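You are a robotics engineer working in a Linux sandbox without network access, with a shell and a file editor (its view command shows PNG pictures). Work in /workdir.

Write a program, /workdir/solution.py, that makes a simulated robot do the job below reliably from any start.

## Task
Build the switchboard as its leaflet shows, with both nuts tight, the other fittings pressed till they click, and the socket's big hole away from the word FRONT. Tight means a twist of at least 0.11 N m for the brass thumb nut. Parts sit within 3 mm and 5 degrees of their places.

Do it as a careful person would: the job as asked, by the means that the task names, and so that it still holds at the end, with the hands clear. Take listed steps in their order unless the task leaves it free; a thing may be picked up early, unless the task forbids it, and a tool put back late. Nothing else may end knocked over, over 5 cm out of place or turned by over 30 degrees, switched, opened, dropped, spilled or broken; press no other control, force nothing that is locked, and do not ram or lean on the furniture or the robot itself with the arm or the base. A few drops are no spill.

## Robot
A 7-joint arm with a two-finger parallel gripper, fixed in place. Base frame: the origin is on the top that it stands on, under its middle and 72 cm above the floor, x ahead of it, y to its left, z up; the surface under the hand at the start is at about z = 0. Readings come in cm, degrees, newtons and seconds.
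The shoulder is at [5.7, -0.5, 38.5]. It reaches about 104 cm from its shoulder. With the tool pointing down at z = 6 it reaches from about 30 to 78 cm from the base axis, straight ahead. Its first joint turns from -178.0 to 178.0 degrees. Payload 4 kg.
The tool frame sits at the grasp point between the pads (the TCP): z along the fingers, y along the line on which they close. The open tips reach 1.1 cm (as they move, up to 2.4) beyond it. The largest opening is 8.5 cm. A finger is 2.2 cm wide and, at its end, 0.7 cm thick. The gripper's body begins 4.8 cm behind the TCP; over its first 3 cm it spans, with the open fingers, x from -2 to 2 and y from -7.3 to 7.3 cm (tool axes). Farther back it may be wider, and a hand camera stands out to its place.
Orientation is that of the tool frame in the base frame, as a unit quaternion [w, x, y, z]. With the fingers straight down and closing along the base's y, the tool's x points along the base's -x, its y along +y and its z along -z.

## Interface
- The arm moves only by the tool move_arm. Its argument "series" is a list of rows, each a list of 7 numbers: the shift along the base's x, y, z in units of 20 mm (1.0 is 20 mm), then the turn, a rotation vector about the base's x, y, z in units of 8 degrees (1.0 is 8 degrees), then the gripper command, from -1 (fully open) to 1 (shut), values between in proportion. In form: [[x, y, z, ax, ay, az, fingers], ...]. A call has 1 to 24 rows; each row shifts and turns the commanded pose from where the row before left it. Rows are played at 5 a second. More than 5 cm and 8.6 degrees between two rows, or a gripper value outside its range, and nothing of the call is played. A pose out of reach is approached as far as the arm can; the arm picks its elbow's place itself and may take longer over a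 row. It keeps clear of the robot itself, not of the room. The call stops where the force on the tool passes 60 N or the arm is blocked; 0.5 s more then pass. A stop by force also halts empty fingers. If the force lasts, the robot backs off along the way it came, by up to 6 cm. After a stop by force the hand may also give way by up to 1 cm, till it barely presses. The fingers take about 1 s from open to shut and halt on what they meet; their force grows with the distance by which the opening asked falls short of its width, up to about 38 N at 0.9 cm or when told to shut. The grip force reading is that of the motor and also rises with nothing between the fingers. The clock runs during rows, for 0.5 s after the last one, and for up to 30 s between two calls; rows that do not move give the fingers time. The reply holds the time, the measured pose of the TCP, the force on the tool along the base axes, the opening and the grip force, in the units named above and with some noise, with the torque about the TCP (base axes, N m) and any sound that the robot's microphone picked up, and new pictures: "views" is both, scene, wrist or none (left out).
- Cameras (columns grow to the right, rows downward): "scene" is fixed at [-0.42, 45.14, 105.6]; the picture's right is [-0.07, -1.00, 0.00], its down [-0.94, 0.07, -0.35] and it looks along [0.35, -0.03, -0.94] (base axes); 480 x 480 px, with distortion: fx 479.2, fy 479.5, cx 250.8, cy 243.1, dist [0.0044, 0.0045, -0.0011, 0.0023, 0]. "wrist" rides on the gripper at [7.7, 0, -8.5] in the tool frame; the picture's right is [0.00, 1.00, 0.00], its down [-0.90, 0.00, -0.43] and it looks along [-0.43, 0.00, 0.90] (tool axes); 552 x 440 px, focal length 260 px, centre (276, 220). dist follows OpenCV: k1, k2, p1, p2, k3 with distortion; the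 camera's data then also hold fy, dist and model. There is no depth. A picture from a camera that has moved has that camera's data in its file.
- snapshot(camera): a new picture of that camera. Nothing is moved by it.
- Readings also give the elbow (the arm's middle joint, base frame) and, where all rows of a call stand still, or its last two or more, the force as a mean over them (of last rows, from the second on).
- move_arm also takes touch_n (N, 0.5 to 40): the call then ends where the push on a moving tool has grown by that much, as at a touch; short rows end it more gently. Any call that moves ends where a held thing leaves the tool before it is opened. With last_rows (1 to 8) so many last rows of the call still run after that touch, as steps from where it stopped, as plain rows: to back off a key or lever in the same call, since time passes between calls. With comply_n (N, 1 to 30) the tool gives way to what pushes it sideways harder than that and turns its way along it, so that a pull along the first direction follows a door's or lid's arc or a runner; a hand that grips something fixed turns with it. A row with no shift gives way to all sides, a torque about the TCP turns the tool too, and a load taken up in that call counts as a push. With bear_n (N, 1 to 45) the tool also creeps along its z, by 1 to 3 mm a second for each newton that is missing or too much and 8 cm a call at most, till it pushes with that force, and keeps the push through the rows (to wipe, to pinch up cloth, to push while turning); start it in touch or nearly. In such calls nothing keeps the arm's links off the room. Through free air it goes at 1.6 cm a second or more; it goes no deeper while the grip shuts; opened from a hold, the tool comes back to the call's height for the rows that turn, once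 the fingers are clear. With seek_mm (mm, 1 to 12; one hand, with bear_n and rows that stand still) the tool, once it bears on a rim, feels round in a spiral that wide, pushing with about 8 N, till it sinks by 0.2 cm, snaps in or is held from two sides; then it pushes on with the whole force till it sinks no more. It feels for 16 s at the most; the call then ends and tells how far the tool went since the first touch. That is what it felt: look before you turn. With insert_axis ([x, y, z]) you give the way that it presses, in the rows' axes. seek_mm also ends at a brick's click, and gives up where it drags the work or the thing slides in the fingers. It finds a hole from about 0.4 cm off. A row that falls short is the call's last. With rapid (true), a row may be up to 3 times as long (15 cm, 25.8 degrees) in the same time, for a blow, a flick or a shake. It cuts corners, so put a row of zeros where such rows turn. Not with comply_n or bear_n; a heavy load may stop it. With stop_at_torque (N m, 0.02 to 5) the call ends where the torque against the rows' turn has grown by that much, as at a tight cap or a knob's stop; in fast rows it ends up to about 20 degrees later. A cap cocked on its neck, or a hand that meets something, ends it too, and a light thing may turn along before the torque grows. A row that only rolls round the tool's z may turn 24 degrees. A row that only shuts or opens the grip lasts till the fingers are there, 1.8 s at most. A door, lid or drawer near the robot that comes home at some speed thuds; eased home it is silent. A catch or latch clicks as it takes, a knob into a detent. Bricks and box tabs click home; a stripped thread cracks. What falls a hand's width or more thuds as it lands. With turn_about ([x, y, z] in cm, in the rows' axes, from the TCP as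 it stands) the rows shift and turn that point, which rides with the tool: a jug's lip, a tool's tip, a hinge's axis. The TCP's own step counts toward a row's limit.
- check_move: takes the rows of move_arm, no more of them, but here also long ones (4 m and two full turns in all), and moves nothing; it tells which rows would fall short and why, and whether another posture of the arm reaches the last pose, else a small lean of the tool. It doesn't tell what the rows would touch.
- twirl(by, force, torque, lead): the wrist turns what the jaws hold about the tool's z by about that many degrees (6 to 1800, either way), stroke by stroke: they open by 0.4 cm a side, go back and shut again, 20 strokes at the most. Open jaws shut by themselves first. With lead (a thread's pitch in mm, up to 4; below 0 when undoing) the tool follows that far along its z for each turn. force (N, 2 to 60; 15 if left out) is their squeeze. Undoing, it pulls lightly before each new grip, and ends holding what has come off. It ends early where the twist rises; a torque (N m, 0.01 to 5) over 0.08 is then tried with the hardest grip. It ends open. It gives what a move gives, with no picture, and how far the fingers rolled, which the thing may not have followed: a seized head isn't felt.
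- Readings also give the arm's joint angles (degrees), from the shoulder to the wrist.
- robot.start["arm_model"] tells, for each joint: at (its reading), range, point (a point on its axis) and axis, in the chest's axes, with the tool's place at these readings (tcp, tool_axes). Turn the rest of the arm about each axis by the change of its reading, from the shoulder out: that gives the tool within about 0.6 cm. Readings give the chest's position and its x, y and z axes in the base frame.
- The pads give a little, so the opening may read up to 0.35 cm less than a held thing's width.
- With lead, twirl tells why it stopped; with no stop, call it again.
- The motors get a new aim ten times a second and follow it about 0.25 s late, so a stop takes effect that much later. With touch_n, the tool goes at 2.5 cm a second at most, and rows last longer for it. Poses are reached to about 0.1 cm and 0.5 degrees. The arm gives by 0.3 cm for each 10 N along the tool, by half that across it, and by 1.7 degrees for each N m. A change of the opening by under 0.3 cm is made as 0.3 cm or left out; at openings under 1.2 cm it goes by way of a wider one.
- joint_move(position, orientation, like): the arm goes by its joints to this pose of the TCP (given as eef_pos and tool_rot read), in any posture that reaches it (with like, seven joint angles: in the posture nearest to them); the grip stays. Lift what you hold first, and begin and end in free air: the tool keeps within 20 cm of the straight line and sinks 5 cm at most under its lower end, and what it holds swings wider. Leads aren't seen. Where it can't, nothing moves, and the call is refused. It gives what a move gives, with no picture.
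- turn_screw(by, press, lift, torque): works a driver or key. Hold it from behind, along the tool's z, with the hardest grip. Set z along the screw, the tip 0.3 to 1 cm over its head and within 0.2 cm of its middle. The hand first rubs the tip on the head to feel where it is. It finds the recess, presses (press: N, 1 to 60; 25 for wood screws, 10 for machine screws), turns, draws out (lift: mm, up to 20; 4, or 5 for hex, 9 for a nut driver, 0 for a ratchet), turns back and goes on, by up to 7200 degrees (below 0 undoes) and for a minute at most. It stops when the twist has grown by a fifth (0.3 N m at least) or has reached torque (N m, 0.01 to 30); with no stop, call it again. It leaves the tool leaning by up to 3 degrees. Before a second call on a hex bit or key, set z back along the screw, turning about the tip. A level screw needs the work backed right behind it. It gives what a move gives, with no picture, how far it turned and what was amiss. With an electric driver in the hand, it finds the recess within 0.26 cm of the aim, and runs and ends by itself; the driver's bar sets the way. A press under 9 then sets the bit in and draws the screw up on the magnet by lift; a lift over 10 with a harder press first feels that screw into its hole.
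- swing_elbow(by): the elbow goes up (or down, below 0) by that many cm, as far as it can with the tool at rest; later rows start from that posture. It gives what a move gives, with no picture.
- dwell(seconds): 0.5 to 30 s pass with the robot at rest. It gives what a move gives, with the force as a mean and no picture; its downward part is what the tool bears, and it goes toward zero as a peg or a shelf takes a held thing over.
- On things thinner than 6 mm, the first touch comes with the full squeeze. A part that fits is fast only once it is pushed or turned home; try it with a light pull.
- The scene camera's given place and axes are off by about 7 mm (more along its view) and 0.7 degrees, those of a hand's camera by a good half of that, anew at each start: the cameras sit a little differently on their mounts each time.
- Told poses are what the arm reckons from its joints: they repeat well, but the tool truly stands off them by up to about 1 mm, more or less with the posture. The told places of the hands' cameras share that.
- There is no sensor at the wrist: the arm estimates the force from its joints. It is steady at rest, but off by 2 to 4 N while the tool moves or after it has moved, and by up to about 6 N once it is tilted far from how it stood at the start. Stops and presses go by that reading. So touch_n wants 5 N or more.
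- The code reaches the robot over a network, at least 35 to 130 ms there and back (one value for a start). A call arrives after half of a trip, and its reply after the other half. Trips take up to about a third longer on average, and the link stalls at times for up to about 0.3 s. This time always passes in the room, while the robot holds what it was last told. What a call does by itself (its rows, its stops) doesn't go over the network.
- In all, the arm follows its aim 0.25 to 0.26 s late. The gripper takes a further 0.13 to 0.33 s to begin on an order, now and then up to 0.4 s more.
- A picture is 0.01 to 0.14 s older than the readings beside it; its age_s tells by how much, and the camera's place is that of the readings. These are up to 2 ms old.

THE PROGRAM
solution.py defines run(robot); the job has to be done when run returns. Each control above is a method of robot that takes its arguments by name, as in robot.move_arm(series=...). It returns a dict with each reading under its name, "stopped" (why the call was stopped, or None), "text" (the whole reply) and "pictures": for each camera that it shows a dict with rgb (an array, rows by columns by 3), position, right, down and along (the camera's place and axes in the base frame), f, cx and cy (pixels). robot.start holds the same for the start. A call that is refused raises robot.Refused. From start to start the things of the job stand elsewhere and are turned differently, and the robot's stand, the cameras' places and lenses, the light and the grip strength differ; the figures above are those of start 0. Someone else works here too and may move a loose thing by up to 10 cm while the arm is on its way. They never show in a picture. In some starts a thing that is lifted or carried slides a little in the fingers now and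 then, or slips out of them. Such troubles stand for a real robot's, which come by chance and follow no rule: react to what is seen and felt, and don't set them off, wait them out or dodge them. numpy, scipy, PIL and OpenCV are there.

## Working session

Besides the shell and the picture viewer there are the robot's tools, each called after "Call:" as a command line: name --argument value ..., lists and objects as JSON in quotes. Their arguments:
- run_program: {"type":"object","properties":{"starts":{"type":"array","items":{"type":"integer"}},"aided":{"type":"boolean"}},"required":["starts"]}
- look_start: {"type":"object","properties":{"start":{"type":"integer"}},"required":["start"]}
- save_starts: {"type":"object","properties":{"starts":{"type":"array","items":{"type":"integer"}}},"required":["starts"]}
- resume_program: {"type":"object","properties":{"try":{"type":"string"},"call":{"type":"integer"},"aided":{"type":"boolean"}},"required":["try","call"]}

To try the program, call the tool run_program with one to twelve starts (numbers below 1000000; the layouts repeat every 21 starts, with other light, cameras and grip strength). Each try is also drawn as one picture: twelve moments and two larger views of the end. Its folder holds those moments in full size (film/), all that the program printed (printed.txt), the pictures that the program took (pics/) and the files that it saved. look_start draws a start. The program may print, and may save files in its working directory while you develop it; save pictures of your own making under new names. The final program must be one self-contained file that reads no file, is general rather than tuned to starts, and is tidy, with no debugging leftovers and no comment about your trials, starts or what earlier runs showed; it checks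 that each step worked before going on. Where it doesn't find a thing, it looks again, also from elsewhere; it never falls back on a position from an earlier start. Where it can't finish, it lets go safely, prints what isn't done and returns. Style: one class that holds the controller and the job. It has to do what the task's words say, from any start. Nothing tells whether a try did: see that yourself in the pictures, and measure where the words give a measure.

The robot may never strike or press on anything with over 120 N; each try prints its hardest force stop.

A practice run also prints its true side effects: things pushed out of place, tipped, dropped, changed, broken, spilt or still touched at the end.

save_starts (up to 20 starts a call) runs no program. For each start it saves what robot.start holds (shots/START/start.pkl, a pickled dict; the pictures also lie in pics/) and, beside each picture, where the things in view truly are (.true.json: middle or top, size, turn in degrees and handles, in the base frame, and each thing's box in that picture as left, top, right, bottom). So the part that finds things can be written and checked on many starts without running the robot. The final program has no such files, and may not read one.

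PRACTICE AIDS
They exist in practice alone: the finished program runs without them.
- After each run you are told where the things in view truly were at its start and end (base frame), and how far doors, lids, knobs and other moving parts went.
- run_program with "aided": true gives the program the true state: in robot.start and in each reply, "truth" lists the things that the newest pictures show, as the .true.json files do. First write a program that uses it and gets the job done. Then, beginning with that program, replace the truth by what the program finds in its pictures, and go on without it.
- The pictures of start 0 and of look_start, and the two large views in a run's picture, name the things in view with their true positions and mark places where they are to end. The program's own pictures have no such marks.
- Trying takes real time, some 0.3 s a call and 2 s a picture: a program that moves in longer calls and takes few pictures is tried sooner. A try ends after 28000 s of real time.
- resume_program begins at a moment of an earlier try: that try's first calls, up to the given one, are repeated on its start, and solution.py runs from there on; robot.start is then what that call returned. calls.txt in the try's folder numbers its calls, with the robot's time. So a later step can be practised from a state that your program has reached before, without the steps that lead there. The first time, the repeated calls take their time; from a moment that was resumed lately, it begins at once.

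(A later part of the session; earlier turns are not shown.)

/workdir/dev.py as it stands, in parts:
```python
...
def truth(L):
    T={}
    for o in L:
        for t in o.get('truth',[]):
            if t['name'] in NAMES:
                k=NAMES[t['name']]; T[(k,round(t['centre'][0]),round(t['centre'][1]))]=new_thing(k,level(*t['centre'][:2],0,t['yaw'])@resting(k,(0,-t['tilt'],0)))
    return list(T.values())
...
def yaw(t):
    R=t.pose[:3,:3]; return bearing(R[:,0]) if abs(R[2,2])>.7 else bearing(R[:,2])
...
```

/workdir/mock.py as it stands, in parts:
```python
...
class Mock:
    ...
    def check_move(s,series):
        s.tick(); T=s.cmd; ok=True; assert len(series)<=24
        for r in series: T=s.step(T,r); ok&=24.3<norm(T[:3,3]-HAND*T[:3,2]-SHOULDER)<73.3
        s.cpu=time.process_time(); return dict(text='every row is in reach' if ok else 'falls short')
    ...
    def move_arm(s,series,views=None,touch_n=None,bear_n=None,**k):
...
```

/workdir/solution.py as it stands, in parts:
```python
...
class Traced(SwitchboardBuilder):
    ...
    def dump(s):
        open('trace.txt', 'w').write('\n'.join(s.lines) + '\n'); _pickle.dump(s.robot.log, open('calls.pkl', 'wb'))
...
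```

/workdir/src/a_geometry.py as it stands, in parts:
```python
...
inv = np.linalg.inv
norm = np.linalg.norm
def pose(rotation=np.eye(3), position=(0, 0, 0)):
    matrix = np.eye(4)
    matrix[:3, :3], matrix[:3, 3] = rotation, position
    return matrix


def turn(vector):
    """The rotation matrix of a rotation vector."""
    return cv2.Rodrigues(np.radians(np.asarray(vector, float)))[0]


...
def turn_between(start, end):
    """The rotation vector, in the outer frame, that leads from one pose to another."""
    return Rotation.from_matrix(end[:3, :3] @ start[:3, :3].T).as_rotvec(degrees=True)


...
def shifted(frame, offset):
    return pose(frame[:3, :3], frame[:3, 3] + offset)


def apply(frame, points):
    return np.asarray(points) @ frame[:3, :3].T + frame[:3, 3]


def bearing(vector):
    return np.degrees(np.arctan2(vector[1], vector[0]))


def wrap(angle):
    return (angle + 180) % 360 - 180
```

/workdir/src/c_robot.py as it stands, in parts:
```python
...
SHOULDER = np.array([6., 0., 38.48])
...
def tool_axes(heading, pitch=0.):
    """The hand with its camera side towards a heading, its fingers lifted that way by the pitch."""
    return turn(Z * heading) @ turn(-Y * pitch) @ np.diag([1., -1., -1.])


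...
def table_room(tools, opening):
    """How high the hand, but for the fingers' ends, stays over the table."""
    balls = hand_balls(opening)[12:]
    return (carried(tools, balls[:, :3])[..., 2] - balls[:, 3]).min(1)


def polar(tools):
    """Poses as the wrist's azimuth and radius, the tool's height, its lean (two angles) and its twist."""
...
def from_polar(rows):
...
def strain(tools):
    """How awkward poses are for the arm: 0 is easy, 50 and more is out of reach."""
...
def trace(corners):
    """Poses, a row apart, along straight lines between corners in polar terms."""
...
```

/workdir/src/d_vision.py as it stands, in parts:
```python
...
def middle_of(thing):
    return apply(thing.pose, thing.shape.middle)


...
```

```bash
cd /workdir && cat mock.py dev.py; sed -n 270,282p src/g_job.py; ls runs | tail -8; for s in 0; do grep -v "^    " runs/019_start$s/trace.txt | sed "s/stopped in row \([0-9]*\): the force on the tool changed.*/T\1/" | tail -60 | cut -c1-260; done
```

```text
from dev import *
import json
ONLY=[]
exec(open('/workdir/tracer.py').read())
MEAN={c:LOOKS[LOOKS[:,0]==c][0,2:5] for c in range(ANY)}; MEAN[ANY]=np.array([.1,-.03,-.1])
def rgb_of(t): g=t[0]; return np.clip(np.exp([g+t[1],g,g-t[2]])-6,0,255)
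class Mock:
    Refused=ZeroDivisionError
    def __init__(s,st,events=()):
        f,s.lens,s.wood,good=pickle.load(open(f'v/fit{st}.pkl','rb')); s.L=pickle.load(open(f,'rb')); s.things=truth(s.L)
        s.T=tool_of(s.L[0]); s.cmd=s.T.copy(); s.w=OPEN; s.t=0; s.held=None; s.start=s.L[0]; s.base=[t for t in s.things if t.kind=='base'][0]
        s.pics=0; s.cpu=time.process_time(); s.comp=0; s.events=list(events); s.rng=np.random.default_rng(1); s.lifts=0; s.warn=[]
    def render(s):
        k=1.5; cam=s.T@pose(np.array([[0,1,0],[-.9023,0,-.4311],[-.4311,0,.9023]]).T,CAMERA)
        P=SimpleNamespace(inverse=inv(cam@s.lens),focal=260*k,centre=np.array([276,220])*k-.5); H,W=int(440*k),int(552*k)
        im=np.tile(rgb_of(s.wood).astype(np.float32),(H,W,1)); zb=np.zeros((H,W),np.float32)
        extra=new_thing('nut',s.base.pose); extra.shape=build_shape([block(.3,.8,1.2,1.2,DARK,x,-3.4) for x in np.linspace(-1.2,1.2,6)])
        for t in s.things+[extra]:
            sh=t.shape; C=apply(P.inverse@t.pose,sh.corners); px=project(P,apply(t.pose,sh.corners)); N=sh.normals@(P.inverse@t.pose)[:3,:3].T; Nw=sh.normals@t.pose[:3,:3].T
            for i in range(len(N)):
                a,b=sh.face_start[i:i+2]; d=N[i]@C[a]
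                if d>=0 or C[a:b,2].min()<1: continue
                lo=np.clip(np.floor(px[a:b].min(0)).astype(int),0,[W,H]); hi=np.clip(np.ceil(px[a:b].max(0)).astype(int)+1,0,[W,H])
                if (hi<=lo).any(): continue
                m=cv2.fillConvexPoly(np.zeros((hi-lo)[::-1],np.uint8),subpixels(px[a:b]-lo),255,cv2.LINE_8,4)>127
                iz=(N[i,0]*(np.arange(lo[0],hi[0])-P.centre[0])/P.focal+(N[i,1]*(np.arange(lo[1],hi[1])-P.centre[1])/P.focal)[:,None]+N[i,2])/d*(1+1e-4*sh.face_owner[i])
                sl=np.s_[lo[1]:hi[1],lo[0]:hi[0]]; m&=iz>zb[sl]; zb[sl][m]=iz[m]
                im[sl][m]=rgb_of(s.wood+MEAN[sh.colours[sh.face_owner[i]]]+[.1+.45*(Nw[i,2]-1)+.12*Nw[i,0]+.06*Nw[i,1]-.3*(t.kind=='base' and sh.face_owner[i]==1),0,0])
        im=cv2.resize(cv2.GaussianBlur(im,(0,0),.8),(552,440),interpolation=cv2.INTER_AREA)
        return dict(rgb=np.clip(im,0,255).astype(np.uint8),position=cam[:3,3],right=cam[:3,0],down=cam[:3,1],along=cam[:3,2],f=260,cx=276,cy=220)
    def reply(s,stopped=None,text='',views=None):
        q=Rotation.from_matrix(s.T[:3,:3]).as_quat(); s.t+=.6
        o=dict(t=round(s.t,1),eef_pos=s.T[:3,3].round(2).tolist(),tool_rot=[q[3],*q[:3]],grip_width=round(s.w,2),stopped=stopped,text=text,ft_force='',pictures={'wrist':s.render()} if views else {}); o['joint angles']=[0]
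        s.pics+=bool(views); s.cpu=time.process_time(); return o
    def tick(s): d=time.process_time()-s.cpu; s.t+=d; s.comp+=d
    def step(s,T,r): return pose(turn(np.array(r[3:6])*8)@T[:3,:3],T[:3,3]+np.array(r[:3])*2)
    def check_move(s,series):
        s.tick(); T=s.cmd; ok=True; assert len(series)<=24
        for r in series: T=s.step(T,r); ok&=24.3<norm(T[:3,3]-HAND*T[:3,2]-SHOULDER)<73.3
        s.cpu=time.process_time(); return dict(text='every row is in reach' if ok else 'falls short')
    def support(s,t):
        loc=inv(s.base.pose)@t.pose
        if abs(loc[1,3])<3 and abs(loc[0,3])<14:
            near=min(np.hypot(loc[0,3]-x,loc[1,3]) for k,x in LEAFLET if k==t.kind)
            return (HANDLING[t.kind].seat if near<.15 else HANDLING[t.kind].mouth),near<.15
        return 0,False
    def settle(s,t):
        z,_=s.support(t)
        if z: t.pose[2,3]=z; return
        best=max((resting(t.kind,r) for r,_ in rests_of(t.kind)),key=lambda R:R[2,:3]@t.pose[2,:3]); D=t.pose[:3,:3]@best[:3,:3].T
        t.pose=level(*middle_of(t)[:2],0,bearing(D[:,0]))@best
    def fingers(s,g):
        w=OPEN/2*(1-g)
        if s.held and w>s.w+.1: s.settle(s.held); s.held=None
        if s.held: return
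        if w<s.w-.01:
            for t in s.things:
                if t.kind=='base' or norm(middle_of(t)-s.T[:3,3])>16 or getattr(t,'fast',0): continue
                G=np.array(list(product(np.linspace(-1.1,1.1,7),np.arange(-s.w/2,s.w/2,.02),tip_reach(2.5)-np.array([.1,.3,.6,1,2])))); loc=apply(inv(t.pose)@s.T,G)
                hit=inside(loc,t.shape.low,t.shape.high) if t.kind not in ROUND else (norm(loc[:,:2],axis=1)<t.shape.size[0]/2)&(loc[:,2]>0)&(loc[:,2]<t.shape.size[2])
                if hit.any():
                    h=inv(s.T)@t.pose; ys=G[hit,1]; width=np.ptp(ys)+.02
                    if t.kind not in ROUND:
                        i=np.abs(h[1,:3]).argmax(); v=np.cross(h[:3,i]*np.sign(h[1,i]),Y); c=np.array([0,(ys.max()+ys.min())/2,tip_reach(width)-.5])
                        if norm(v)>.05: width=t.shape.size[i]
                        h=pose(position=c)@pose(turn(np.degrees(v)))@pose(position=-c)@h
                    h[1,3]-=(ys.max()+ys.min())/2; s.held,s.hold,s.w=t,h,width-.02; t.pose=s.T@h; s.lifts+=1; s.carry=0; return
        s.w=w
    def move_arm(s,series,views=None,touch_n=None,bear_n=None,**k):
        s.tick(); assert 1<=len(series)<=24; text=''; stopped=None
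        for r in series:
            assert norm(r[:3])<=2.5 and norm(r[3:6])*8<=8.6 and -1<=r[6]<=1,r
            s.t+=max(.2,norm(r[:3])*2/2.5 if touch_n else 0)+(.6 if abs(OPEN/2*(1-r[6])-s.w)>.3 and not s.held and not any(r[:6]) else 0); s.cmd=s.step(s.cmd,r); s.T=s.cmd.copy(); s.fingers(r[6])
            if s.held:
                t=s.held; t.pose=s.T@s.hold; z,ok=s.support(t); pen=z-apply(t.pose,t.shape.corners)[:,2].min(); s.carry+=norm(r[:3])*2
                if ('slip',s.lifts) in s.events and s.carry>10:
                    t.pose=pose(Rotation.random(random_state=s.lifts).as_matrix() if t.kind not in LONG else t.pose[:3,:3],t.pose[:3,3]); s.settle(t); s.held=None; s.w=0; stopped='the held thing left the tool'; break
                if pen>0:
                    s.T[2,3]+=pen; t.pose=s.T@s.hold
                    if not touch_n and pen>.3: s.warn.append(f'pen {t.kind} {pen:.2f}')
                    if touch_n and pen*22>touch_n:
                        stopped='touch'; s.cmd=s.T.copy()
                        if touch_n>=20 and ok: text='heard: snap'; t.fast=1
                        break
            if any(r[:6]):
                room=clearance(s.T[None],s.w,np.full((401,401,len(HEIGHTS)-1),99.,np.float32),[t for t in s.things if t is not s.held and t.pose[2,3]<3 and t.kind not in('base','grid','cover','terminal') and norm(middle_of(t)-s.T[:3,3])>4])[0]
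                if room<-.2: s.warn.append(f'hit {s.T[:3,3]} {room:.1f}')
        if views and ('move',s.pics) in s.events:
            t=min(s.things,key=lambda t:norm(middle_of(t)-s.T[:3,3]) if t is not s.held else 99); t.pose=level(*middle_of(t)[:2]+[-4,6],0,25)@level(*-middle_of(t)[:2])@t.pose; s.warn.append('moved '+t.kind)
        return s.reply(stopped,text,views)
    def twirl(s,**k):
        s.tick(); s.t+=160; t=min((t for t in s.things if t.kind=='nut'),key=lambda t:norm(t.pose[:3,3]-s.T[:3,3])); t.pose[2,3]=6.4; t.fast=1; s.cmd=s.T=shifted(s.T,-.45*Z)
        return s.reply('the twist at the wrist rose to the torque asked for')
    def joint_move(s,position,orientation,like): s.t+=4; s.warn.append('joint_move'); return s.reply()
class Test(Traced):
    k=0
    def picture(s):
        s.k+=1
        if s.k<=8: return pic(s.robot.r.L[s.k],s.lens,s.wood)
        return super().picture()
    def update_map(s,pictures):
        if not hasattr(s,'P0'): s.P0=pictures[:8]
        super().update_map(s.P0)
if __name__=='__main__':
  for a in sys.argv[1:]:
    st,*ev=a.split(','); m=Mock(st,[({'s':'slip','m':'move'}[e[0]],int(e[1:])) for e in ev]); b=Test(m)
    try: b.build()
    except Exception: print(_tb.format_exc())
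    open(f'v/trace{st}.txt','w').write('\n'.join(b.lines)); pickle.dump(b.free,open(f'v/free{st}.pkl','wb'))
    print('==',a,f't {m.t:.0f} compute {m.comp:.0f} calls {b.robot.n} pics {m.pics} lifts {m.lifts}',m.warn[:6],[t.kind for t in m.things if t.kind not in('base','grid') and not getattr(t,'fast',0)],flush=True)
import os,pickle,glob,time,sys
os.environ['OPENBLAS_NUM_THREADS']='1'
exec(''.join(open('/workdir/src/'+f).read() for f in sorted(os.listdir('/workdir/src')) if f[0] in 'abcdefg' and f.endswith('.py')))
cv2.setNumThreads(1)
np.set_printoptions(precision=2,suppress=True,linewidth=170)
def tool_of(o):
    q=o['tool_rot']; return pose(Rotation.from_quat([*q[1:],q[0]]).as_matrix(),o['eef_pos'])
def pic(o,lens=np.eye(4),wood=None): return develop(o['pictures']['wrist'],tool_of(o),o['grip_width'],lens,wood)
NAMES={'switchboard base':'base','grid frame':'grid','terminal block':'terminal','brass thumb nut':'nut','rocker module':'rocker','fan regulator module':'regulator','red indicator module':'indicator','socket module':'socket','black charger module':'charger','cover plate':'cover','regulator knob':'knob'}
def truth(L):
    T={}
    for o in L:
        for t in o.get('truth',[]):
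            if t['name'] in NAMES:
                k=NAMES[t['name']]; T[(k,round(t['centre'][0]),round(t['centre'][1]))]=new_thing(k,level(*t['centre'][:2],0,t['yaw'])@resting(k,(0,-t['tilt'],0)))
    return list(T.values())
def overlay(P,things,k=2,col=(0,255,0)):
    im=cv2.resize(P.rgb[...,::-1],None,fx=k,fy=k,interpolation=cv2.INTER_CUBIC)
    for t in things:
        loc,px,ac,w=find_edges(P,t,[u for u in things if u is not t],2)
        if not len(loc): continue
        c=project(P,apply(t.pose,loc))
        for p,a,ww in zip(c,ac,w):
            d=a[::-1]*[-1,1]*1.2; cv2.line(im,*[tuple(np.rint(((p+s*d+.5)*k-.5)*16).astype(int)) for s in (-1,1)],col if ww>.2 else (0,0,255),1,cv2.LINE_AA,4)
        m=(project(P,middle_of(t))*k).astype(int); cv2.putText(im,t.kind[:4],(m[0]+12*k,m[1]-8*k),0,.45,(0,255,255))
    return im
def yaw(t):
    R=t.pose[:3,:3]; return bearing(R[:,0]) if abs(R[2,2])>.7 else bearing(R[:,2])
def desc(t): return f"{t.kind} {middle_of(t)} y{yaw(t):.1f} up{t.pose[2,:3]} "+' '.join(f'{k[:2]}{getattr(t,k):.2f}' for k in ('score','quality','sight','crowding','agreement','trust') if hasattr(t,k))
        places = [middle_of(part) * [1, 1, 0] for part in filter(None, [self.last_seen, *hints])]
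        middle = bearing(middle_of(self.base) - SHOULDER)
        sweep = [SHOULDER * [1, 1, 0] + turn(Z * azimuth) @ X * radius for radius, spacing in ((27, 40), (50, 26), (75, 20))
                 for azimuth in np.arange(middle - 80, middle + 81, spacing) if abs(azimuth) < 102]
        places += sorted([place for place in sweep if self.on_table(place)],
                         key=lambda place: norm(place - (places or [self.aim[:3, 3]])[0]))
        self.last_seen = None
        for place in places:
            across = turn(Z * bearing(place - SHOULDER)) @ Y
            pictures = [self.look_from(place + 28 * Z + side * across, place) for side in (-7, 7)]
            self.follow_assembly(pictures)
            self.take_stock(pictures, place, 24, tumbled=True)
            if self.candidates(kind):
015_start0
016_start0
017_start0
018_start0
019_start0
019_start1
019_start12
019_start7
#209 t779 travel() -> None P[25.49 38.04 19.5 ][ 0.  0. -3.] q[ 69  32   8 108  -7  41   4]
#209 t779 follow_assembly([2]) -> True base[29.55 35.4   3.7 ] y-88.6 up1.00 ag0.67 tr1.04 grid[29.61 35.48  6.  ] y-88.5 up1.00 ag0.74 tr1.40
#209 t779 take_stock([2], [35.1  40.66  0.  ], 24) -> None 
#211 t784 travel() -> None P[20.08 22.54 19.49][  0.   0. -88.] q[ 75  18  21 137 -14  27 -72]
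#213 t789 travel() -> None P[11.3  28.51 17.43][ -16.   12. -127.] q[  92   30   -6  125   29   41 -152]
#213 t789 follow_assembly([2]) -> True base[29.51 35.38  3.7 ] y-88.5 up1.00 ag0.65 tr1.04 grid[29.58 35.51  6.  ] y-88.5 up1.00 ag0.76 tr1.40
#213 t789 take_stock([2], [20.94 22.49  0.  ], 24) -> None 
#215 t792 travel() -> None P[ 3.32 31.45 19.53][  -0.    0. -125.] q[  78   24  -22  127   17   32 -142]
#218 t800 travel() -> None P[ 3.79 26.09 19.48][ 0. -0. 85.] q[ 42  45 -80 135  60  53  17]
#218 t800 follow_assembly([2]) -> True base[29.58 35.35  3.7 ] y-88.6 up1.00 ag0.52 tr1.04 grid[29.58 35.52  6.  ] y-88.5 up1.00 ag0.65 tr1.40
#218 t800 take_stock([2], [ 2.98 26.83  0.  ], 24) -> None 
#220 t806 travel() -> None P[32.65 67.54 17.41][ 17. -10.  59.] q[ 43  76 -66  48  51  67  37]
#222 t809 travel() -> None P[16.84 70.25 17.35][  3. -19.  10.] q[ 58  65 -53  67  58  52 -23]
#222 t809 follow_assembly([2]) -> True base[29.58 35.45  3.7 ] y-88.6 up1.00 ag0.63 tr1.04 grid[29.6  35.52  6.  ] y-88.5 up1.00 ag0.86 tr1.40
#222 t809 take_stock([2], [23.62 72.9   0.  ], 24) -> None 
#224 t813 travel() -> None P[39.71 41.47 17.37][ -9. -18. -26.] q[ 36  41 -29 106  61  31 -78]
#226 t816 travel() -> None P[37.99 64.21 17.37][-12. -16. -39.] q[ 55  62 -34  60  52  57 -66]
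#226 t816 follow_assembly([2]) -> True base[29.51 35.41  3.7 ] y-88.6 up1.00 ag0.64 tr1.04 grid[29.6  35.51  6.  ] y-88.4 up1.00 ag0.76 tr1.40
#226 t816 take_stock([2], [47.49 62.48  0.  ], 24) -> None 
#228 t820 travel() -> None P[ 4.62 71.   17.33][ -0. -20.  -1.] q[ 71  63 -48  68  58  50 -35]
#230 t823 travel() -> None P[-4.62 63.7  17.36][ 17. -10.  59.] q[ 64  70 -68  73  56  58  24]
#230 t823 follow_assembly([2]) -> False base[29.51 35.41  3.7 ] y-88.6 up1.00 ag0.00 tr1.04 grid[29.6  35.51  6.  ] y-88.4 up1.00 ag0.00 tr1.40
#230 t823 take_stock([2], [-2.38 74.53  0.  ], 24) -> None 
#233 t832 travel() -> None P[51.18 13.98 17.37][ 16. -12.  53.] q[-30  50 -57 113  56  31   2]
#235 t836 travel() -> None P[42.86 23.33 26.54][ 0. -0. 28.] q[ -6  41 -62 100  40  64  -9]
#235 t836 follow_assembly([2]) -> True base[29.58 35.45  3.7 ] y-88.6 up1.00 ag0.58 tr1.04 grid[29.65 35.51  6.  ] y-88.4 up1.00 ag0.76 tr1.40
#235 t836 take_stock([2], [49.98 23.79  0.  ], 24) -> None 
#237 t841 travel() -> None P[30.08  7.67 19.52][ -0.   0. -78.] q[ -10   20  -33  138   24   28 -104]
#239 t845 travel() -> None P[27.73 18.11 17.42][ -18.   10. -119.] q[  43   30  -21  129   43   43 -159]
#239 t845 follow_assembly([2]) -> True base[29.53 35.38  3.7 ] y-88.5 up1.00 ag0.62 tr1.04 grid[29.57 35.45  6.  ] y-88.5 up1.00 ag0.81 tr1.40
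#239 t845 take_stock([2], [31.9   7.63  0.  ], 24) -> None 
#241 t852 travel() -> None P[52.48  1.84 26.47][ -0.   0. -62.] q[-15  32 -26  94  16  57 -76]
#243 t855 travel() -> None P[51.93 11.37 17.38][-16. -12. -54.] q[  14   36  -14  113   53   31 -101]
#243 t855 follow_assembly([2]) -> True base[29.53 35.44  3.7 ] y-88.5 up1.00 ag0.58 tr1.04 grid[29.6  35.48  6.  ] y-88.4 up1.00 ag0.63 tr1.40
#243 t855 take_stock([2], [55.96  2.11  0.  ], 24) -> None 
!! #243 t855 search: the regulator is not in sight
  #244 move_ {'touch_n': 25} z23.17 F[-0.8, 0.5, -0.1] w8.53 
#246 t863 travel() -> None P[26.73 -1.12 26.46][   0.    0. -116.] q[ -14    0  -10  138    0   43 -116]
#248 t868 travel() -> None P[23.59 10.49 17.32][ -13.   15. -140.] q[  35   27  -20  137   34   39 -174]
#248 t868 follow_assembly([2]) -> True base[29.52 35.41  3.7 ] y-88.5 up1.00 ag0.54 tr1.04 grid[29.6  35.51  6.  ] y-88.4 up1.00 ag0.61 tr1.40
#248 t868 take_stock([2], [23.11 -0.89  0.  ], 24) -> None 
#250 t872 travel() -> None P[34.01  8.66 19.49][  -0.    0. -107.] q[  -1   22  -22  131   17   30 -125]
#252 t875 travel() -> None P[27.83 18.11 17.3 ][ -18.   10. -119.] q[  45   30  -19  129   42   42 -158]
#252 t875 follow_assembly([2]) -> True base[29.54 35.4   3.7 ] y-88.6 up1.00 ag0.61 tr1.04 grid[29.58 35.49  6.  ] y-88.4 up1.00 ag0.71 tr1.40
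#252 t875 take_stock([2], [31.9   7.63  0.  ], 24) -> None 
#252 t875 search(regulator) -> None 
#252 t875 plan_grasp() -> grasp[  42.   22.    3.  -37.   34. -132.] fin0 p50 sk0 w4.6 c464 
#254 t880 travel() -> None P[22.55 -3.42  7.67][ -32.   39. -141.] q[  71   68   26  138   14   19 -156]
#254 t880 take_stock([1], [22.42 -8.64  2.21], 14) -> None 
#254 t880 recognise() -> None 
#257 t892 travel() -> None P[ 15.52 -16.91  24.3 ][ 17.  10. 119.] q[-38  11  60 142 -33  50 154]
#260 t901 travel() -> None P[27.9   1.38 17.31][ -13.   16. -141.] q[  56   33   48  135  -15   36 -117]
#260 t901 follow_assembly([2]) -> True base[29.51 35.37  3.7 ] y-88.6 up1.00 ag0.58 tr1.04 grid[29.58 35.49  6.  ] y-88.4 up1.00 ag0.00 tr1.40
#260 t901 take_stock([2], [22.42 -8.64  0.  ], 24) -> None 
#263 t910 travel() -> None P[ 20.33 -17.14  26.5 ][ 0.  0. 51.] q[ 60 -45  72 137  46  68 -16]
  #266 move_ {} z21.04 F[-0.6, 0.9, 0.1] w8.53 out of reach, approached as far as the arm can: row 1 (row 1: joint 1, 7 at its end (1 is at the shoulder); short by 1.9 cm and 0.0 degrees)
!! #266 t917 travel: the arm was stopped on its way
!! #266 t917 complete: the regulator could not be fitted
  #267 move_ {'touch_n': 25} z26.29 F[-0.3, 0.6, -0.4] w8.53 
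#269 t924 travel() -> None P[41.35 22.73 27.98][-0. -0.  0.] q[164 -54  92 104  55  80 -52]
```

```bash
cd /workdir && cat > kin.py <<'EOF'
from dev import *
S=pickle.load(open(sorted(glob.glob('shots/*/start.pkl'))[0],'rb'))
AM=S['arm_model']
if __name__=='__main__':
    print(AM); print(S['joint angles'], S.keys())
EOF
python3 kin.py; python3 - <<'EOF'
import pickle
L=pickle.load(open('/workdir/runs/019_start12/calls.pkl','rb'))
for n,k,o in L:
    if n=='check_move' and 'every row' not in o['text']: print(o['text'][:600]); print()
EOF
```

```text
{'at': [-30.29, 44.86, -60.61, 89.14, 40.77, 70.18, 142.68], 'range': [[-175.0, 175.0], [-126.0, 126.0], [-175.0, 175.0], [2.0, 145.0], [-175.0, 175.0], [-117.0, 117.0], [-175.0, 175.0]], 'point': [[6.0, 0.0, -12.83], [5.73, -0.46, 0.0], [18.22, -8.5, 14.92], [30.85, -15.52, 30.22], [46.28, -3.14, 23.62], [54.2, 2.93, 20.07], [54.25, 2.97, 3.32]], 'axis': [[0.0, 0.0, 1.0], [0.5044, 0.8635, 0.0], [-0.6091, 0.3558, -0.7088], [-0.2857, 0.7353, 0.6146], [-0.7489, -0.5715, 0.3355], [-0.6069, 0.7948, -0.0008], [-0.0035, -0.0017, 1.0]], 'slides': [False, False, False, False, False, False, False], 'tcp': [54.3, 3.0, -10.88], 'tool_axes': [[-1.0, -0.0007, -0.0035], [-0.0007, 1.0, 0.0017], [0.0035, 0.0017, -1.0]]}
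[-30.3, 44.9, -60.6, 89.1, 40.8, 70.2, 142.7] dict_keys(['stopped', 'text', 't', 'eef_pos', 'tool_rot', 'ft_force', 'moment', 'grip_width', 'finger_force', 'joint angles', 'elbow', 'chest position', 'chest axes', 'pictures', 'arm_model'])
would fall short: row 4, 5, 6, 7, 8, 9, 10, 11, 12, 13, 14, 15, 16, 17 (row 4: joint 5, 7 at its end (1 is at the shoulder); short by 1.1 cm and 9.0 degrees; another posture of the arm reaches the last pose)

would fall short: row 2, 3, 4, 5, 6, 7, 8, 9, 10, 11, 12, 13, 14, 15, 16, 17, 18, 19, 20, 21, 22 (row 2: joint 5, 7 at its end (1 is at the shoulder); short by 0.4 cm and 4.0 degrees; another posture of the arm reaches the last pose)

would fall short: row 2, 3, 4, 5, 6, 7, 8, 9, 10, 11, 12, 13, 14, 15, 16, 17, 18, 19, 20, 21, 22 (row 2: joint 5, 7 at its end (1 is at the shoulder); short by 0.4 cm and 4.0 degrees; another posture of the arm reaches the last pose)

would fall short: row 2, 3, 4, 5, 6, 7, 8, 9, 10, 11, 12, 13, 14, 15, 16, 17, 18, 19, 20, 21, 22 (row 2: joint 5, 7 at its end (1 is at the shoulder); short by 0.4 cm and 4.0 degrees; another posture of the arm reaches the last pose)

would fall short: row 2, 3, 4, 5, 6, 7, 8, 9, 10, 11, 12, 13, 14, 15, 16, 17, 18, 19, 20, 21, 22 (row 2: joint 5, 7 at its end (1 is at the shoulder); short by 0.5 cm and 4.0 degrees; another posture of the arm reaches the last pose)

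would fall short: row 2, 3, 4, 5, 6, 7, 8, 9, 10, 11, 12, 13, 14, 15, 16, 17, 18, 19, 20, 21, 22 (row 2: joint 5, 7 at its end (1 is at the shoulder); short by 0.5 cm and 4.0 degrees; another posture of the arm reaches the last pose)

would fall short: row 2, 3, 4, 5, 6, 7, 8, 9, 10, 11, 12, 13, 14, 15, 16, 17, 18, 19, 20, 21, 22 (row 2: joint 5, 7 at its end (1 is at the shoulder); short by 0.5 cm and 4.0 degrees; another posture of the arm reaches the last pose)

would fall short: row 2, 3, 4, 5, 6, 7, 8, 9, 10, 11, 12, 13, 14, 15, 16, 17, 18, 19, 20, 21, 22 (row 2: joint 5, 7 at its end (1 is at the shoulder); short by 0.5 cm and 4.0 degrees; another posture of the arm reaches the last pose)

would fall short: row 2, 3, 4, 5, 6, 7, 8, 9, 10, 11, 12, 13, 14, 15, 16, 17, 18, 19, 20, 21, 22 (row 2: joint 5, 7 at its end (1 is at the shoulder); short by 0.5 cm and 4.0 degrees; another posture of the arm reaches the last pose)

would fall short: row 2, 3, 4, 5, 6, 7, 8, 9, 10, 11, 12, 13, 14, 15, 16, 17, 18, 19, 20, 21, 22 (row 2: joint 5, 7 at its end (1 is at the shoulder); short by 0.5 cm and 4.0 degrees; another posture of the arm reaches the last pose)
```

```bash
cd /workdir && grep -v "^    " runs/019_start12/trace.txt | grep -E "travel|=====|!!|plan_grasp|take\(" | cut -c1-200 | head -90
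```

```text
#11 t34 travel() -> None P[37.2   1.39 14.47][ 0.  0. 88.] q[  6  30   5 131  -7  20  95]
#14 t42 travel() -> None P[30.37  2.53 14.51][  -0.   -0. -156.] q[ 50  39  64 144 -68  37 -79]
===== ('terminal', 0) t=42.4
#14 t42 plan_grasp() -> grasp[72. 35.  3. -3.  7. 23.] fin1 p-8 sk0 w5.4 c8 
#17 t62 travel() -> None P[17.38 29.59  9.84][-3.  7. 23.] q[ 78  40   9 124  -6  23  30]
#17 t62 plan_grasp() -> grasp[72. 35.  3. -3.  7. 23.] fin1 p-8 sk0 w5.4 c2 
#21 t69 take() -> True w5.4 [0.11 0.   2.87] rot[-7.97  0.   -0.  ]
#23 t74 travel() -> None P[30.96  3.87 11.13][ 0.  8. -6.] q[ 23  36  20 136 -34  22  30]
===== ('grid', 0) t=87.5
#32 t88 plan_grasp() -> grasp[  6.  27.   3.   4.  24. -10.] fin0 p-24 sk0 w2.6 c116 
#34 t90 travel() -> None P[23.52  3.57  9.2 ][ 4. 23. -9.] q[ 20  45  21 135 -35  31  28]
#34 t90 plan_grasp() -> grasp[  6.  27.   3.   4.  24. -10.] fin0 p-24 sk0 w2.6 c116 
#38 t97 take() -> True w2.56 [ 0.66 -2.35  2.72] rot[-23.21   0.    -0.  ]
#40 t103 travel() -> None P[33.98 35.75  5.17][ 1. 23. -1.] q[ 59  63  15  77 -15  65  10]
#43 t108 plan_grasp() -> grasp[52. 49.  3.  0.  8. -2.] fin1 p-8 sk0 w2.6 c2 
#45 t111 travel() -> None P[34.43 36.23  9.53][ 0.  7. -2.] q[ 60  50  14  96 -15  44  11]
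#45 t111 plan_grasp() -> grasp[52. 50.  3.  0.  8. -2.] fin1 p-8 sk0 w2.6 c1 
#49 t117 take() -> True w2.56 [ 0.08 -2.35  2.6 ] rot[-7.97  0.   -0.  ]
#51 t122 travel() -> None P[30.94  1.41 11.18][ 0.  8. -1.] q[ 15  36  16 136 -30  19  30]
===== ('nut', -12.4) t=131.1
#56 t131 plan_grasp() -> grasp[ 45.  35.   3.  -0.  -0. -15.] fin1 p0 sk0 w2.1 c1 
#58 t135 travel() -> None P[30.46 24.66  9.51][  0.   0. -15.] q[ 54  40  12 126 -27  17  12]
#58 t135 plan_grasp() -> grasp[ 45.  35.   3.   0.   0. -15.] fin1 p0 sk0 w2.1 c0 
#62 t141 take() -> True w2.0 [0.03 0.   2.56] rot[ 0.  0. -0.]
#64 t144 travel() -> None P[30.1  16.17 11.08][ 0.  0. -2.] q[ 40  35   8 136 -27  11  25]
===== ('nut', 12.4) t=332.1
#77 t337 travel() -> None P[ 17.65 -23.2   19.52][  -0.   -0. -147.] q[-13  28  68 139 -45  39 -94]
#79 t341 travel() -> None P[26.17 -9.17 17.4 ][ -12.   16. -143.] q[  35   39   60  135  -27   40 -104]
#79 t341 plan_grasp() -> grasp[-56.  28.   3.   1.  16.  -3.] fin1 p-16 sk0 w2.1 c8 
#81 t347 travel() -> None P[ 17.98 -17.45   9.49][ 1. 16. -3.] q[-48  41  12 136 -22  22  20]
#81 t347 plan_grasp() -> grasp[-56.  28.   3.   1.  16.  -3.] fin1 p-16 sk0 w2.1 c3 
#85 t353 take() -> True w2.08 [ 0.19 -0.    2.84] rot[-15.79   0.    -0.  ]
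#87 t357 travel() -> None P[31.45 -8.87 11.34][ 2. 16. -7.] q[-15  39   9 125 -13  33   6]
===== ('rocker', -9.4) t=546.4
#98 t546 plan_grasp() -> grasp[-30.  37.   3.   2.  -2. 141.] fin0 p0 sk0 w3.7 c206 
#100 t552 travel() -> None P[ 38.95 -17.71   9.63][  2.  -2. 141.] q[   4   51   51  124  -72   42 -151]
#100 t552 plan_grasp() -> grasp[-30.  37.   3.   2.  -2. 142.] fin0 p0 sk0 w3.7 c205 
#104 t558 take() -> True w3.87 [-0.01 -1.85  1.51] rot[-0.  57.3  0. ]
#106 t563 travel() -> None P[ 11.03 -29.37   5.09][  1.  -3. 112.] q[ -42   63   57  139  -98   50 -153]
#109 t568 plan_grasp() -> grasp[-75.  40.   3.  -4.  15.  15.] fin0 p-16 sk0 w4.5 c120 
#111 t575 travel() -> None P[ 12.86 -32.42   9.5 ][-4. 16. 14.] q[ -77   45   -4  113 -169  -38 -175]
#111 t575 plan_grasp() -> grasp[-75.  39.   3.  -4.  15.  15.] fin0 p-16 sk0 w4.5 c115 
#115 t582 take() -> True w4.49 [-2.82  0.    2.42] rot[54.17  0.   -0.  ]
!! #127 t595 complete: the rocker could not be fitted
```

```bash
cd /workdir && cat > kin.py <<'EOF'
from dev import *
S=pickle.load(open(sorted(glob.glob('shots/*/start.pkl'))[0],'rb'))
AM=S['arm_model']; Q0=np.array(AM['at']); PT=np.array(AM['point'])+S['chest position']; AX=np.array(AM['axis']); AX/=norm(AX,axis=1,keepdims=True)
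T0=pose(np.array(AM['tool_axes']).T,np.array(AM['tcp'])+S['chest position']); RG=np.array(AM['range'])
def fk(q):
    M=np.eye(4); J=np.zeros((6,7)); P=[];A=[]
    for i in range(7):
        P.append(apply(M,PT[i])); A.append(M[:3,:3]@AX[i])
        R=turn(AX[i]*(q[i]-Q0[i])); M=M@pose(R,PT[i]-R@PT[i])
    T=M@T0; P=np.array(P);A=np.array(A)
    return T,np.vstack([np.cross(A,T[:3,3]-P).T/100,A.T]),P
def err(T,G): return np.r_[(G-T)[:3,3]/100,np.radians(turn_between(T,G))]
def segs(f):
    L=pickle.load(open(f,'rb')); prev=None; out=[]
    for n,k,o in L:
        if n=='check_move': continue
        if prev and n=='move_arm' and not o['stopped'] and 'out of reach' not in o['text'] and set(k)<={'series','views'}: out.append((np.array(prev['joint angles']),np.array(k['series']),np.array(o['joint angles'])))
        prev=o
    return out
def sim(q,rows,null=None,W=np.ones(7)):
    q=q.astype(float).copy(); G=fk(q)[0]
    for r in rows:
        G=pose(turn(r[3:6]*8)@G[:3,:3],G[:3,3]+r[:3]*2)
        for it in range(3):
            T,J,_=fk(q); Ji=(W[:,None]*J.T)@inv((J*W)@J.T+1e-6*np.eye(6)); q+=np.degrees(Ji@err(T,G))
            if null and it==0: q+=(np.eye(7)-Ji@J)@null(q,r)
    return q
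def nullvec(q):
    n=np.linalg.svd(fk(q)[1])[2][-1]; return n*np.sign(n[2])
if __name__=='__main__':
    D=[s for f in sorted(glob.glob('runs/019*/calls.pkl')) for s in segs(f)]
    print(len(D))
    for q0,rows,q1 in D[:130]:
        if np.abs(rows[:,:6]).sum()>8:
            q=sim(q0,rows); print(len(rows),q0.round().astype(int),q1.round().astype(int),f'{(q1-q)@nullvec(q1):.1f}', f'{norm(q1-q):.1f}')
EOF
python3 kin.py
```

```text
407
24 [-31  41 -63  84  37  77 146] [-26  10 -20 122  12  19   3] 3.2 3.3
11 [-23   8 -15 125  10  14  -9] [  2   9 -25 125  16  14 -15] 2.0 2.2
11 [  2   9 -25 125  16  14 -15] [ 26  10 -36 125  27  15 -26] -4.7 5.0
11 [ 26  10 -36 125  27  15 -26] [ 54  11 -44 125  33  16 -32] 2.1 2.5
8 [ 54  11 -44 125  33  16 -32] [ 30   5 -64 122   5  51  -5] 1.4 1.4
9 [ 30   5 -64 122   5  51  -5] [ 12   3 -47 123   2  51  -2] 1.7 1.8
9 [ 12   3 -47 123   2  51  -2] [ -5   2 -29 123   1  51   0] 1.1 1.2
9 [ -5   2 -29 123   1  51   0] [-21   1 -12 124   0  50   0] 1.2 1.4
24 [-21   1 -12 124   0  50   0] [  44   44  -10   96   11   41 -150] -0.5 0.9
24 [  44   44  -10   96   11   41 -150] [ 27  46 -52 120  56  44 -34] -0.3 1.1
16 [ 27  47 -54 120  58  44 -29] [ 70  78 -32  31  40  74 -73] 1.8 2.1
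15 [ 70  82 -33  28  42  72 -72] [  45   44  -24  115   52   30 -107] -0.9 0.9
8 [  54   43  -16  118   59   26 -119] [  47   42  -25  128   53   20 -116] -0.8 1.2
12 [  54   47  -14  128   60   12 -123] [ 30  47 -35 113  46  35 -95] 1.0 1.1
13 [ 28  44 -38 113  44  38 -93] [ -2  48 -37 136  47  26 -74] 0.8 1.0
22 [  8  52 -24 139  59  14 -86] [ 38  70 -51  67  39  75 -54] 1.0 1.2
11 [ 64  46   1  88  -1  45 -45] [ 72  72  10  39  -3  66 -68] -0.5 0.8
12 [ 72  72  10  39  -2  67 -68] [ 71  52   8  72   9  40 -43] -0.7 1.0
8 [ 71  52   8  72   9  40 -43] [ 71  50  -4  77  14  34 -23] -0.1 0.4
11 [ 71  50  -4  77  14  34 -23] [ 64  64  -9  58   9  58 -13] 0.3 0.7
19 [ 64  68  -9  58  10  55 -12] [ 42  36  -3 128   5  15 -17] 0.1 0.5
15 [  71   35   39  129  -46   31 -121] [  82   68   44  100  -12   53 -120] 0.6 0.7
23 [  79   70   43  106  -13   44 -118] [ 69  83  -6  37 -37  80 -57] -2.4 2.5
18 [ 67  83  -5  33 -36  85 -58] [ 96  63  15  56 -15  63 -82] -0.9 1.2
22 [ 96  67  14  56 -16  59 -82] [57 45 -8 93  9 42 22] -0.6 0.7
14 [57 45 -9 93 10 43 22] [76 76 -6 32  8 88 10] -0.7 1.5
24 [75 75 -6 41  8 80  9] [ 46  92 -52  54  -4  60  95] -0.7 0.7
24 [ 39 100 -60  50  -4  64 115] [ 82  65 -21  55  22  63  59] -0.4 0.8
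19 [ 82  68 -21  55  22  60  59] [56 43 -8 98  9 40 23] -0.8 0.9
21 [ 55  42  -9 100   9  38  23] [ 79  78  33  49 -10  21 -41] 0.7 0.7
13 [ 73  88  34  28 -10  31 -43] [104  66  29 104  -9 -18 -41] -0.3 0.4
18 [107  62  30 109 -11 -20 -40] [82 76 -5 32 18 81 52] 1.8 1.8
15 [81 77 -5 37 19 76 52] [ 42  99 -56  53 -10  60 117] -1.0 1.1
24 [ 40  99 -56  51  -9  64 118] [ 83  64 -17  56  17  62  62] -0.6 0.7
19 [ 84  67 -16  56  16  58  62] [ 58  41  -2 102   2  36  30] 0.2 0.8
11 [ 54  40  -5 105   2  34  32] [ 89  46  10  96 -12  38 -22] 0.0 0.6
9 [78 33  7 96 -5 51 -4] [ 71  30   7 112  -6  39   0] -1.4 1.5
8 [ 71  30   7 112  -6  39   0] [ 80  30   0 112   0  38  10] 1.5 1.7
```

```bash
cd /workdir && ls shots | tr '\n' ' '; ls v/fit*.pkl | tr '\n' ' '; cat > lay.py <<'EOF'
from dev import *
import json
done={}
for f in sorted(glob.glob('runs/*/log*.pkl')+glob.glob('runs/*/*.pkl')):
    st=int(f.split('_start')[1].split('/')[0])
    if st%21 in done or 'calls' in f: continue
    try: L=pickle.load(open(f,'rb')); T=truth(L)
    except Exception as e: continue
    if len(T)>=12: done[st%21]=(f,T)
for k in sorted(done):
    f,T=done[k]
    r=lambda t: norm((middle_of(t)-SHOULDER)[:2])
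    b=[t for t in T if t.kind=='base'][0]
    print(k,f,len(T),'base r%.0f az%.0f yaw%.0f'%(r(b),bearing(middle_of(b)-SHOULDER),wrap(yaw(b)-bearing(middle_of(b)-SHOULDER))),[f'{t.kind[:4]}({middle_of(t)[0]:.0f},{middle_of(t)[1]:.0f})r{r(t):.0f}' for t in T if r(t)<22 or r(t)>76])
EOF
python3 lay.py; grep -h "check" runs/019_start1/trace.txt runs/019_start7/trace.txt | cut -c1-250 | sort | uniq | head
```

```text
0 1 10 11 12 13 14 15 16 17 18 19 2 20 21 22 23 28 3 38 4 42 49 5 6 7 8 9 v/fit1.pkl v/fit10.pkl v/fit11.pkl v/fit12.pkl v/fit13.pkl v/fit15.pkl v/fit16.pkl v/fit17.pkl v/fit18.pkl v/fit19.pkl v/fit20.pkl v/fit23.pkl v/fit3.pkl v/fit4.pkl v/fit42.pkl v/fit5.pkl v/fit6.pkl v/fit7.pkl v/fit8.pkl v/fit9.pkl 0 runs/008_start42/log.pkl 14 base r42 az56 yaw-144 ['nut(21,12)r19', 'rock(53,77)r90', 'sock(24,80)r82']
1 runs/008_start1/log.pkl 14 base r39 az50 yaw-138 ['nut(13,12)r14', 'rock(23,6)r19', 'regu(45,69)r79', 'knob(31,77)r81']
2 runs/008_start23/log.pkl 14 base r40 az54 yaw-143 ['rock(33,75)r80', 'knob(43,75)r83']
3 runs/008_start3/log.pkl 14 base r37 az49 yaw-139 ['term(29,76)r79', 'nut(18,9)r15']
4 runs/008_start4/log.pkl 14 base r35 az46 yaw-136 []
5 runs/008_start5/log.pkl 14 base r47 az59 yaw-149 ['sock(35,76)r81', 'knob(20,81)r82']
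6 runs/008_start6/log.pkl 14 base r35 az55 yaw-148 ['nut(20,4)r15', 'rock(32,73)r77']
7 runs/007_start7/log.pkl 14 base r35 az-47 yaw-135 ['nut(10,-16)r16']
8 runs/008_start8/log.pkl 14 base r45 az57 yaw-150 ['rock(22,76)r78', 'knob(52,70)r84']
9 runs/008_start9/log.pkl 14 base r43 az64 yaw-153 ['rock(35,85)r90', 'rock(24,75)r77']
10 runs/008_start10/log.pkl 14 base r36 az45 yaw-133 ['rock(17,9)r14', 'knob(42,71)r80']
11 runs/009_start11/log.pkl 14 base r43 az55 yaw-142 ['regu(42,76)r84']
12 runs/007_start12/log.pkl 14 base r25 az9 yaw-97 ['grid(20,6)r16', 'nut(17,-15)r19']
13 runs/009_start13/log.pkl 14 base r39 az56 yaw-138 ['nut(16,19)r21', 'char(25,77)r79', 'knob(51,69)r83']
14 runs/009_start14/log.pkl 14 base r45 az63 yaw-153 ['regu(31,77)r81', 'knob(47,68)r80']
15 runs/009_start15/log.pkl 14 base r45 az56 yaw-145 ['regu(35,77)r83', 'sock(18,75)r76', 'char(44,82)r90']
16 runs/009_start16/log.pkl 14 base r50 az61 yaw-155 ['term(41,74)r82', 'rock(30,85)r89', 'regu(41,83)r90', 'char(20,77)r78']
17 runs/009_start17/log.pkl 14 base r37 az-47 yaw-133 ['nut(4,-20)r21']
18 runs/009_start18/log.pkl 14 base r43 az63 yaw-151 ['term(23,79)r81', 'sock(36,81)r87', 'nut(14,16)r18']
19 runs/009_start19/log.pkl 14 base r43 az55 yaw-145 ['term(42,76)r84', 'regu(51,73)r86']
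20 runs/009_start20/log.pkl 14 base r36 az50 yaw-140 ['sock(52,62)r77']
  #168 check would fall short: row 21, 22 (row 21: the arm would meet the robot's body; short by 0.8 cm and 0.0 degrees; another posture of the arm reaches the last pose)
  #171 check would fall short: row 21, 22 (row 21: the arm would meet the robot's body; short by 1.1 cm and 0.0 degrees; another posture of the arm reaches the last pose)
  #173 check would fall short: row 21, 22 (row 21: the arm would meet the robot's body; short by 1.0 cm and 0.0 degrees; another posture of the arm reaches the last pose)
  #174 check would fall short: row 21, 22 (row 21: the arm would meet the robot's body; short by 1.0 cm and 0.0 degrees; another posture of the arm reaches the last pose)
  #175 check would fall short: row 21, 22 (row 21: the arm would meet the robot's body; short by 1.0 cm and 0.0 degrees; another posture of the arm reaches the last pose)
  #178 check would fall short: row 21, 22 (row 21: the arm would meet the robot's body; short by 1.2 cm and 0.0 degrees; another posture of the arm reaches the last pose)
  #179 check would fall short: row 21, 22 (row 21: the arm would meet the robot's body; short by 1.2 cm and 0.0 degrees; another posture of the arm reaches the last pose)
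  #180 check would fall short: row 21, 22 (row 21: the arm would meet the robot's body; short by 1.2 cm and 0.0 degrees; another posture of the arm reaches the last pose)
  #182 check would fall short: row 21, 22 (row 21: the arm would meet the robot's body; short by 1.2 cm and 0.0 degrees; another posture of the arm reaches the last pose)
  #183 check would fall short: row 21, 22 (row 21: the arm would meet the robot's body; short by 1.2 cm and 0.0 degrees; another posture of the arm reaches the last pose)
```

```bash
cd /workdir && cat src/a_geometry.py src/c_robot.py > solution.py && cat >> solution.py <<'EOF'
import pickle
def run(robot):
    def tool(o):
        w,x,y,z=o['tool_rot']; return pose(Rotation.from_quat([x,y,z,w]).as_matrix(),o['eef_pos'])
    def rows(start,path,step=4.9,angle=8.5):
        R=[]
        for end in path:
            s,r=end[:3,3]-start[:3,3],turn_between(start,end); n=int(np.ceil(max(norm(s)/step,norm(r)/angle,1e-6)))
            R+=[[*(s/n/2).tolist(),*(r/n/8).tolist(),0.1]]*n; start=end
        return R
    o=robot.start; T=tool(o)
    H=from_polar(np.array([[10,42,26,0,0,0.]]))[0]
    R=rows(T,trace(polar(np.array([T,H]))))
    for i in range(0,len(R),24): o=robot.move_arm(series=R[i:i+24])
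    print(o['joint angles'],o['elbow'],o['t'])
    o=robot.swing_elbow(by=40); print(o['text'])
    o=robot.swing_elbow(by=40); print(o['text'])
    T=tool(o); rng=np.random.default_rng(int(abs(robot.start['eef_pos'][0]*100))); out=[]
    while len(out)<260:
        az=rng.uniform(-85,85); r=rng.uniform(11,24); p=SHOULDER*[1,1,0]+turn(Z*az)@[r,0,3]
        h=az+rng.uniform(-70,70); pitch=-rng.uniform(0,62); tw=rng.choice([0,0,0,90,-90])
        G=pose(tool_axes(h,pitch)@turn(Z*tw),p)
        if strain(G[None])[0]>=50 or table_room(G[None],4)[0]<.5: continue
        B=shifted(G,-7*G[:3,2]); B2=shifted(G,-14*G[:3,2]); c=polar(np.array([T,B2,B2])); c[1,2]=max(c[1,2],22); c[1,1]=max(c[1,1],36)
        P=trace(c); P=list(P[np.unique(np.linspace(0,len(P)-1,18).round().astype(int))])+[B,shifted(G,-3*G[:3,2]),G]
        R=rows(T,P,99,179); t=robot.check_move(series=R)['text']; out.append((G,R,t,o['joint angles']))
    pickle.dump(out,open('map.pkl','wb'))
EOF
```

```text
(no output)
```

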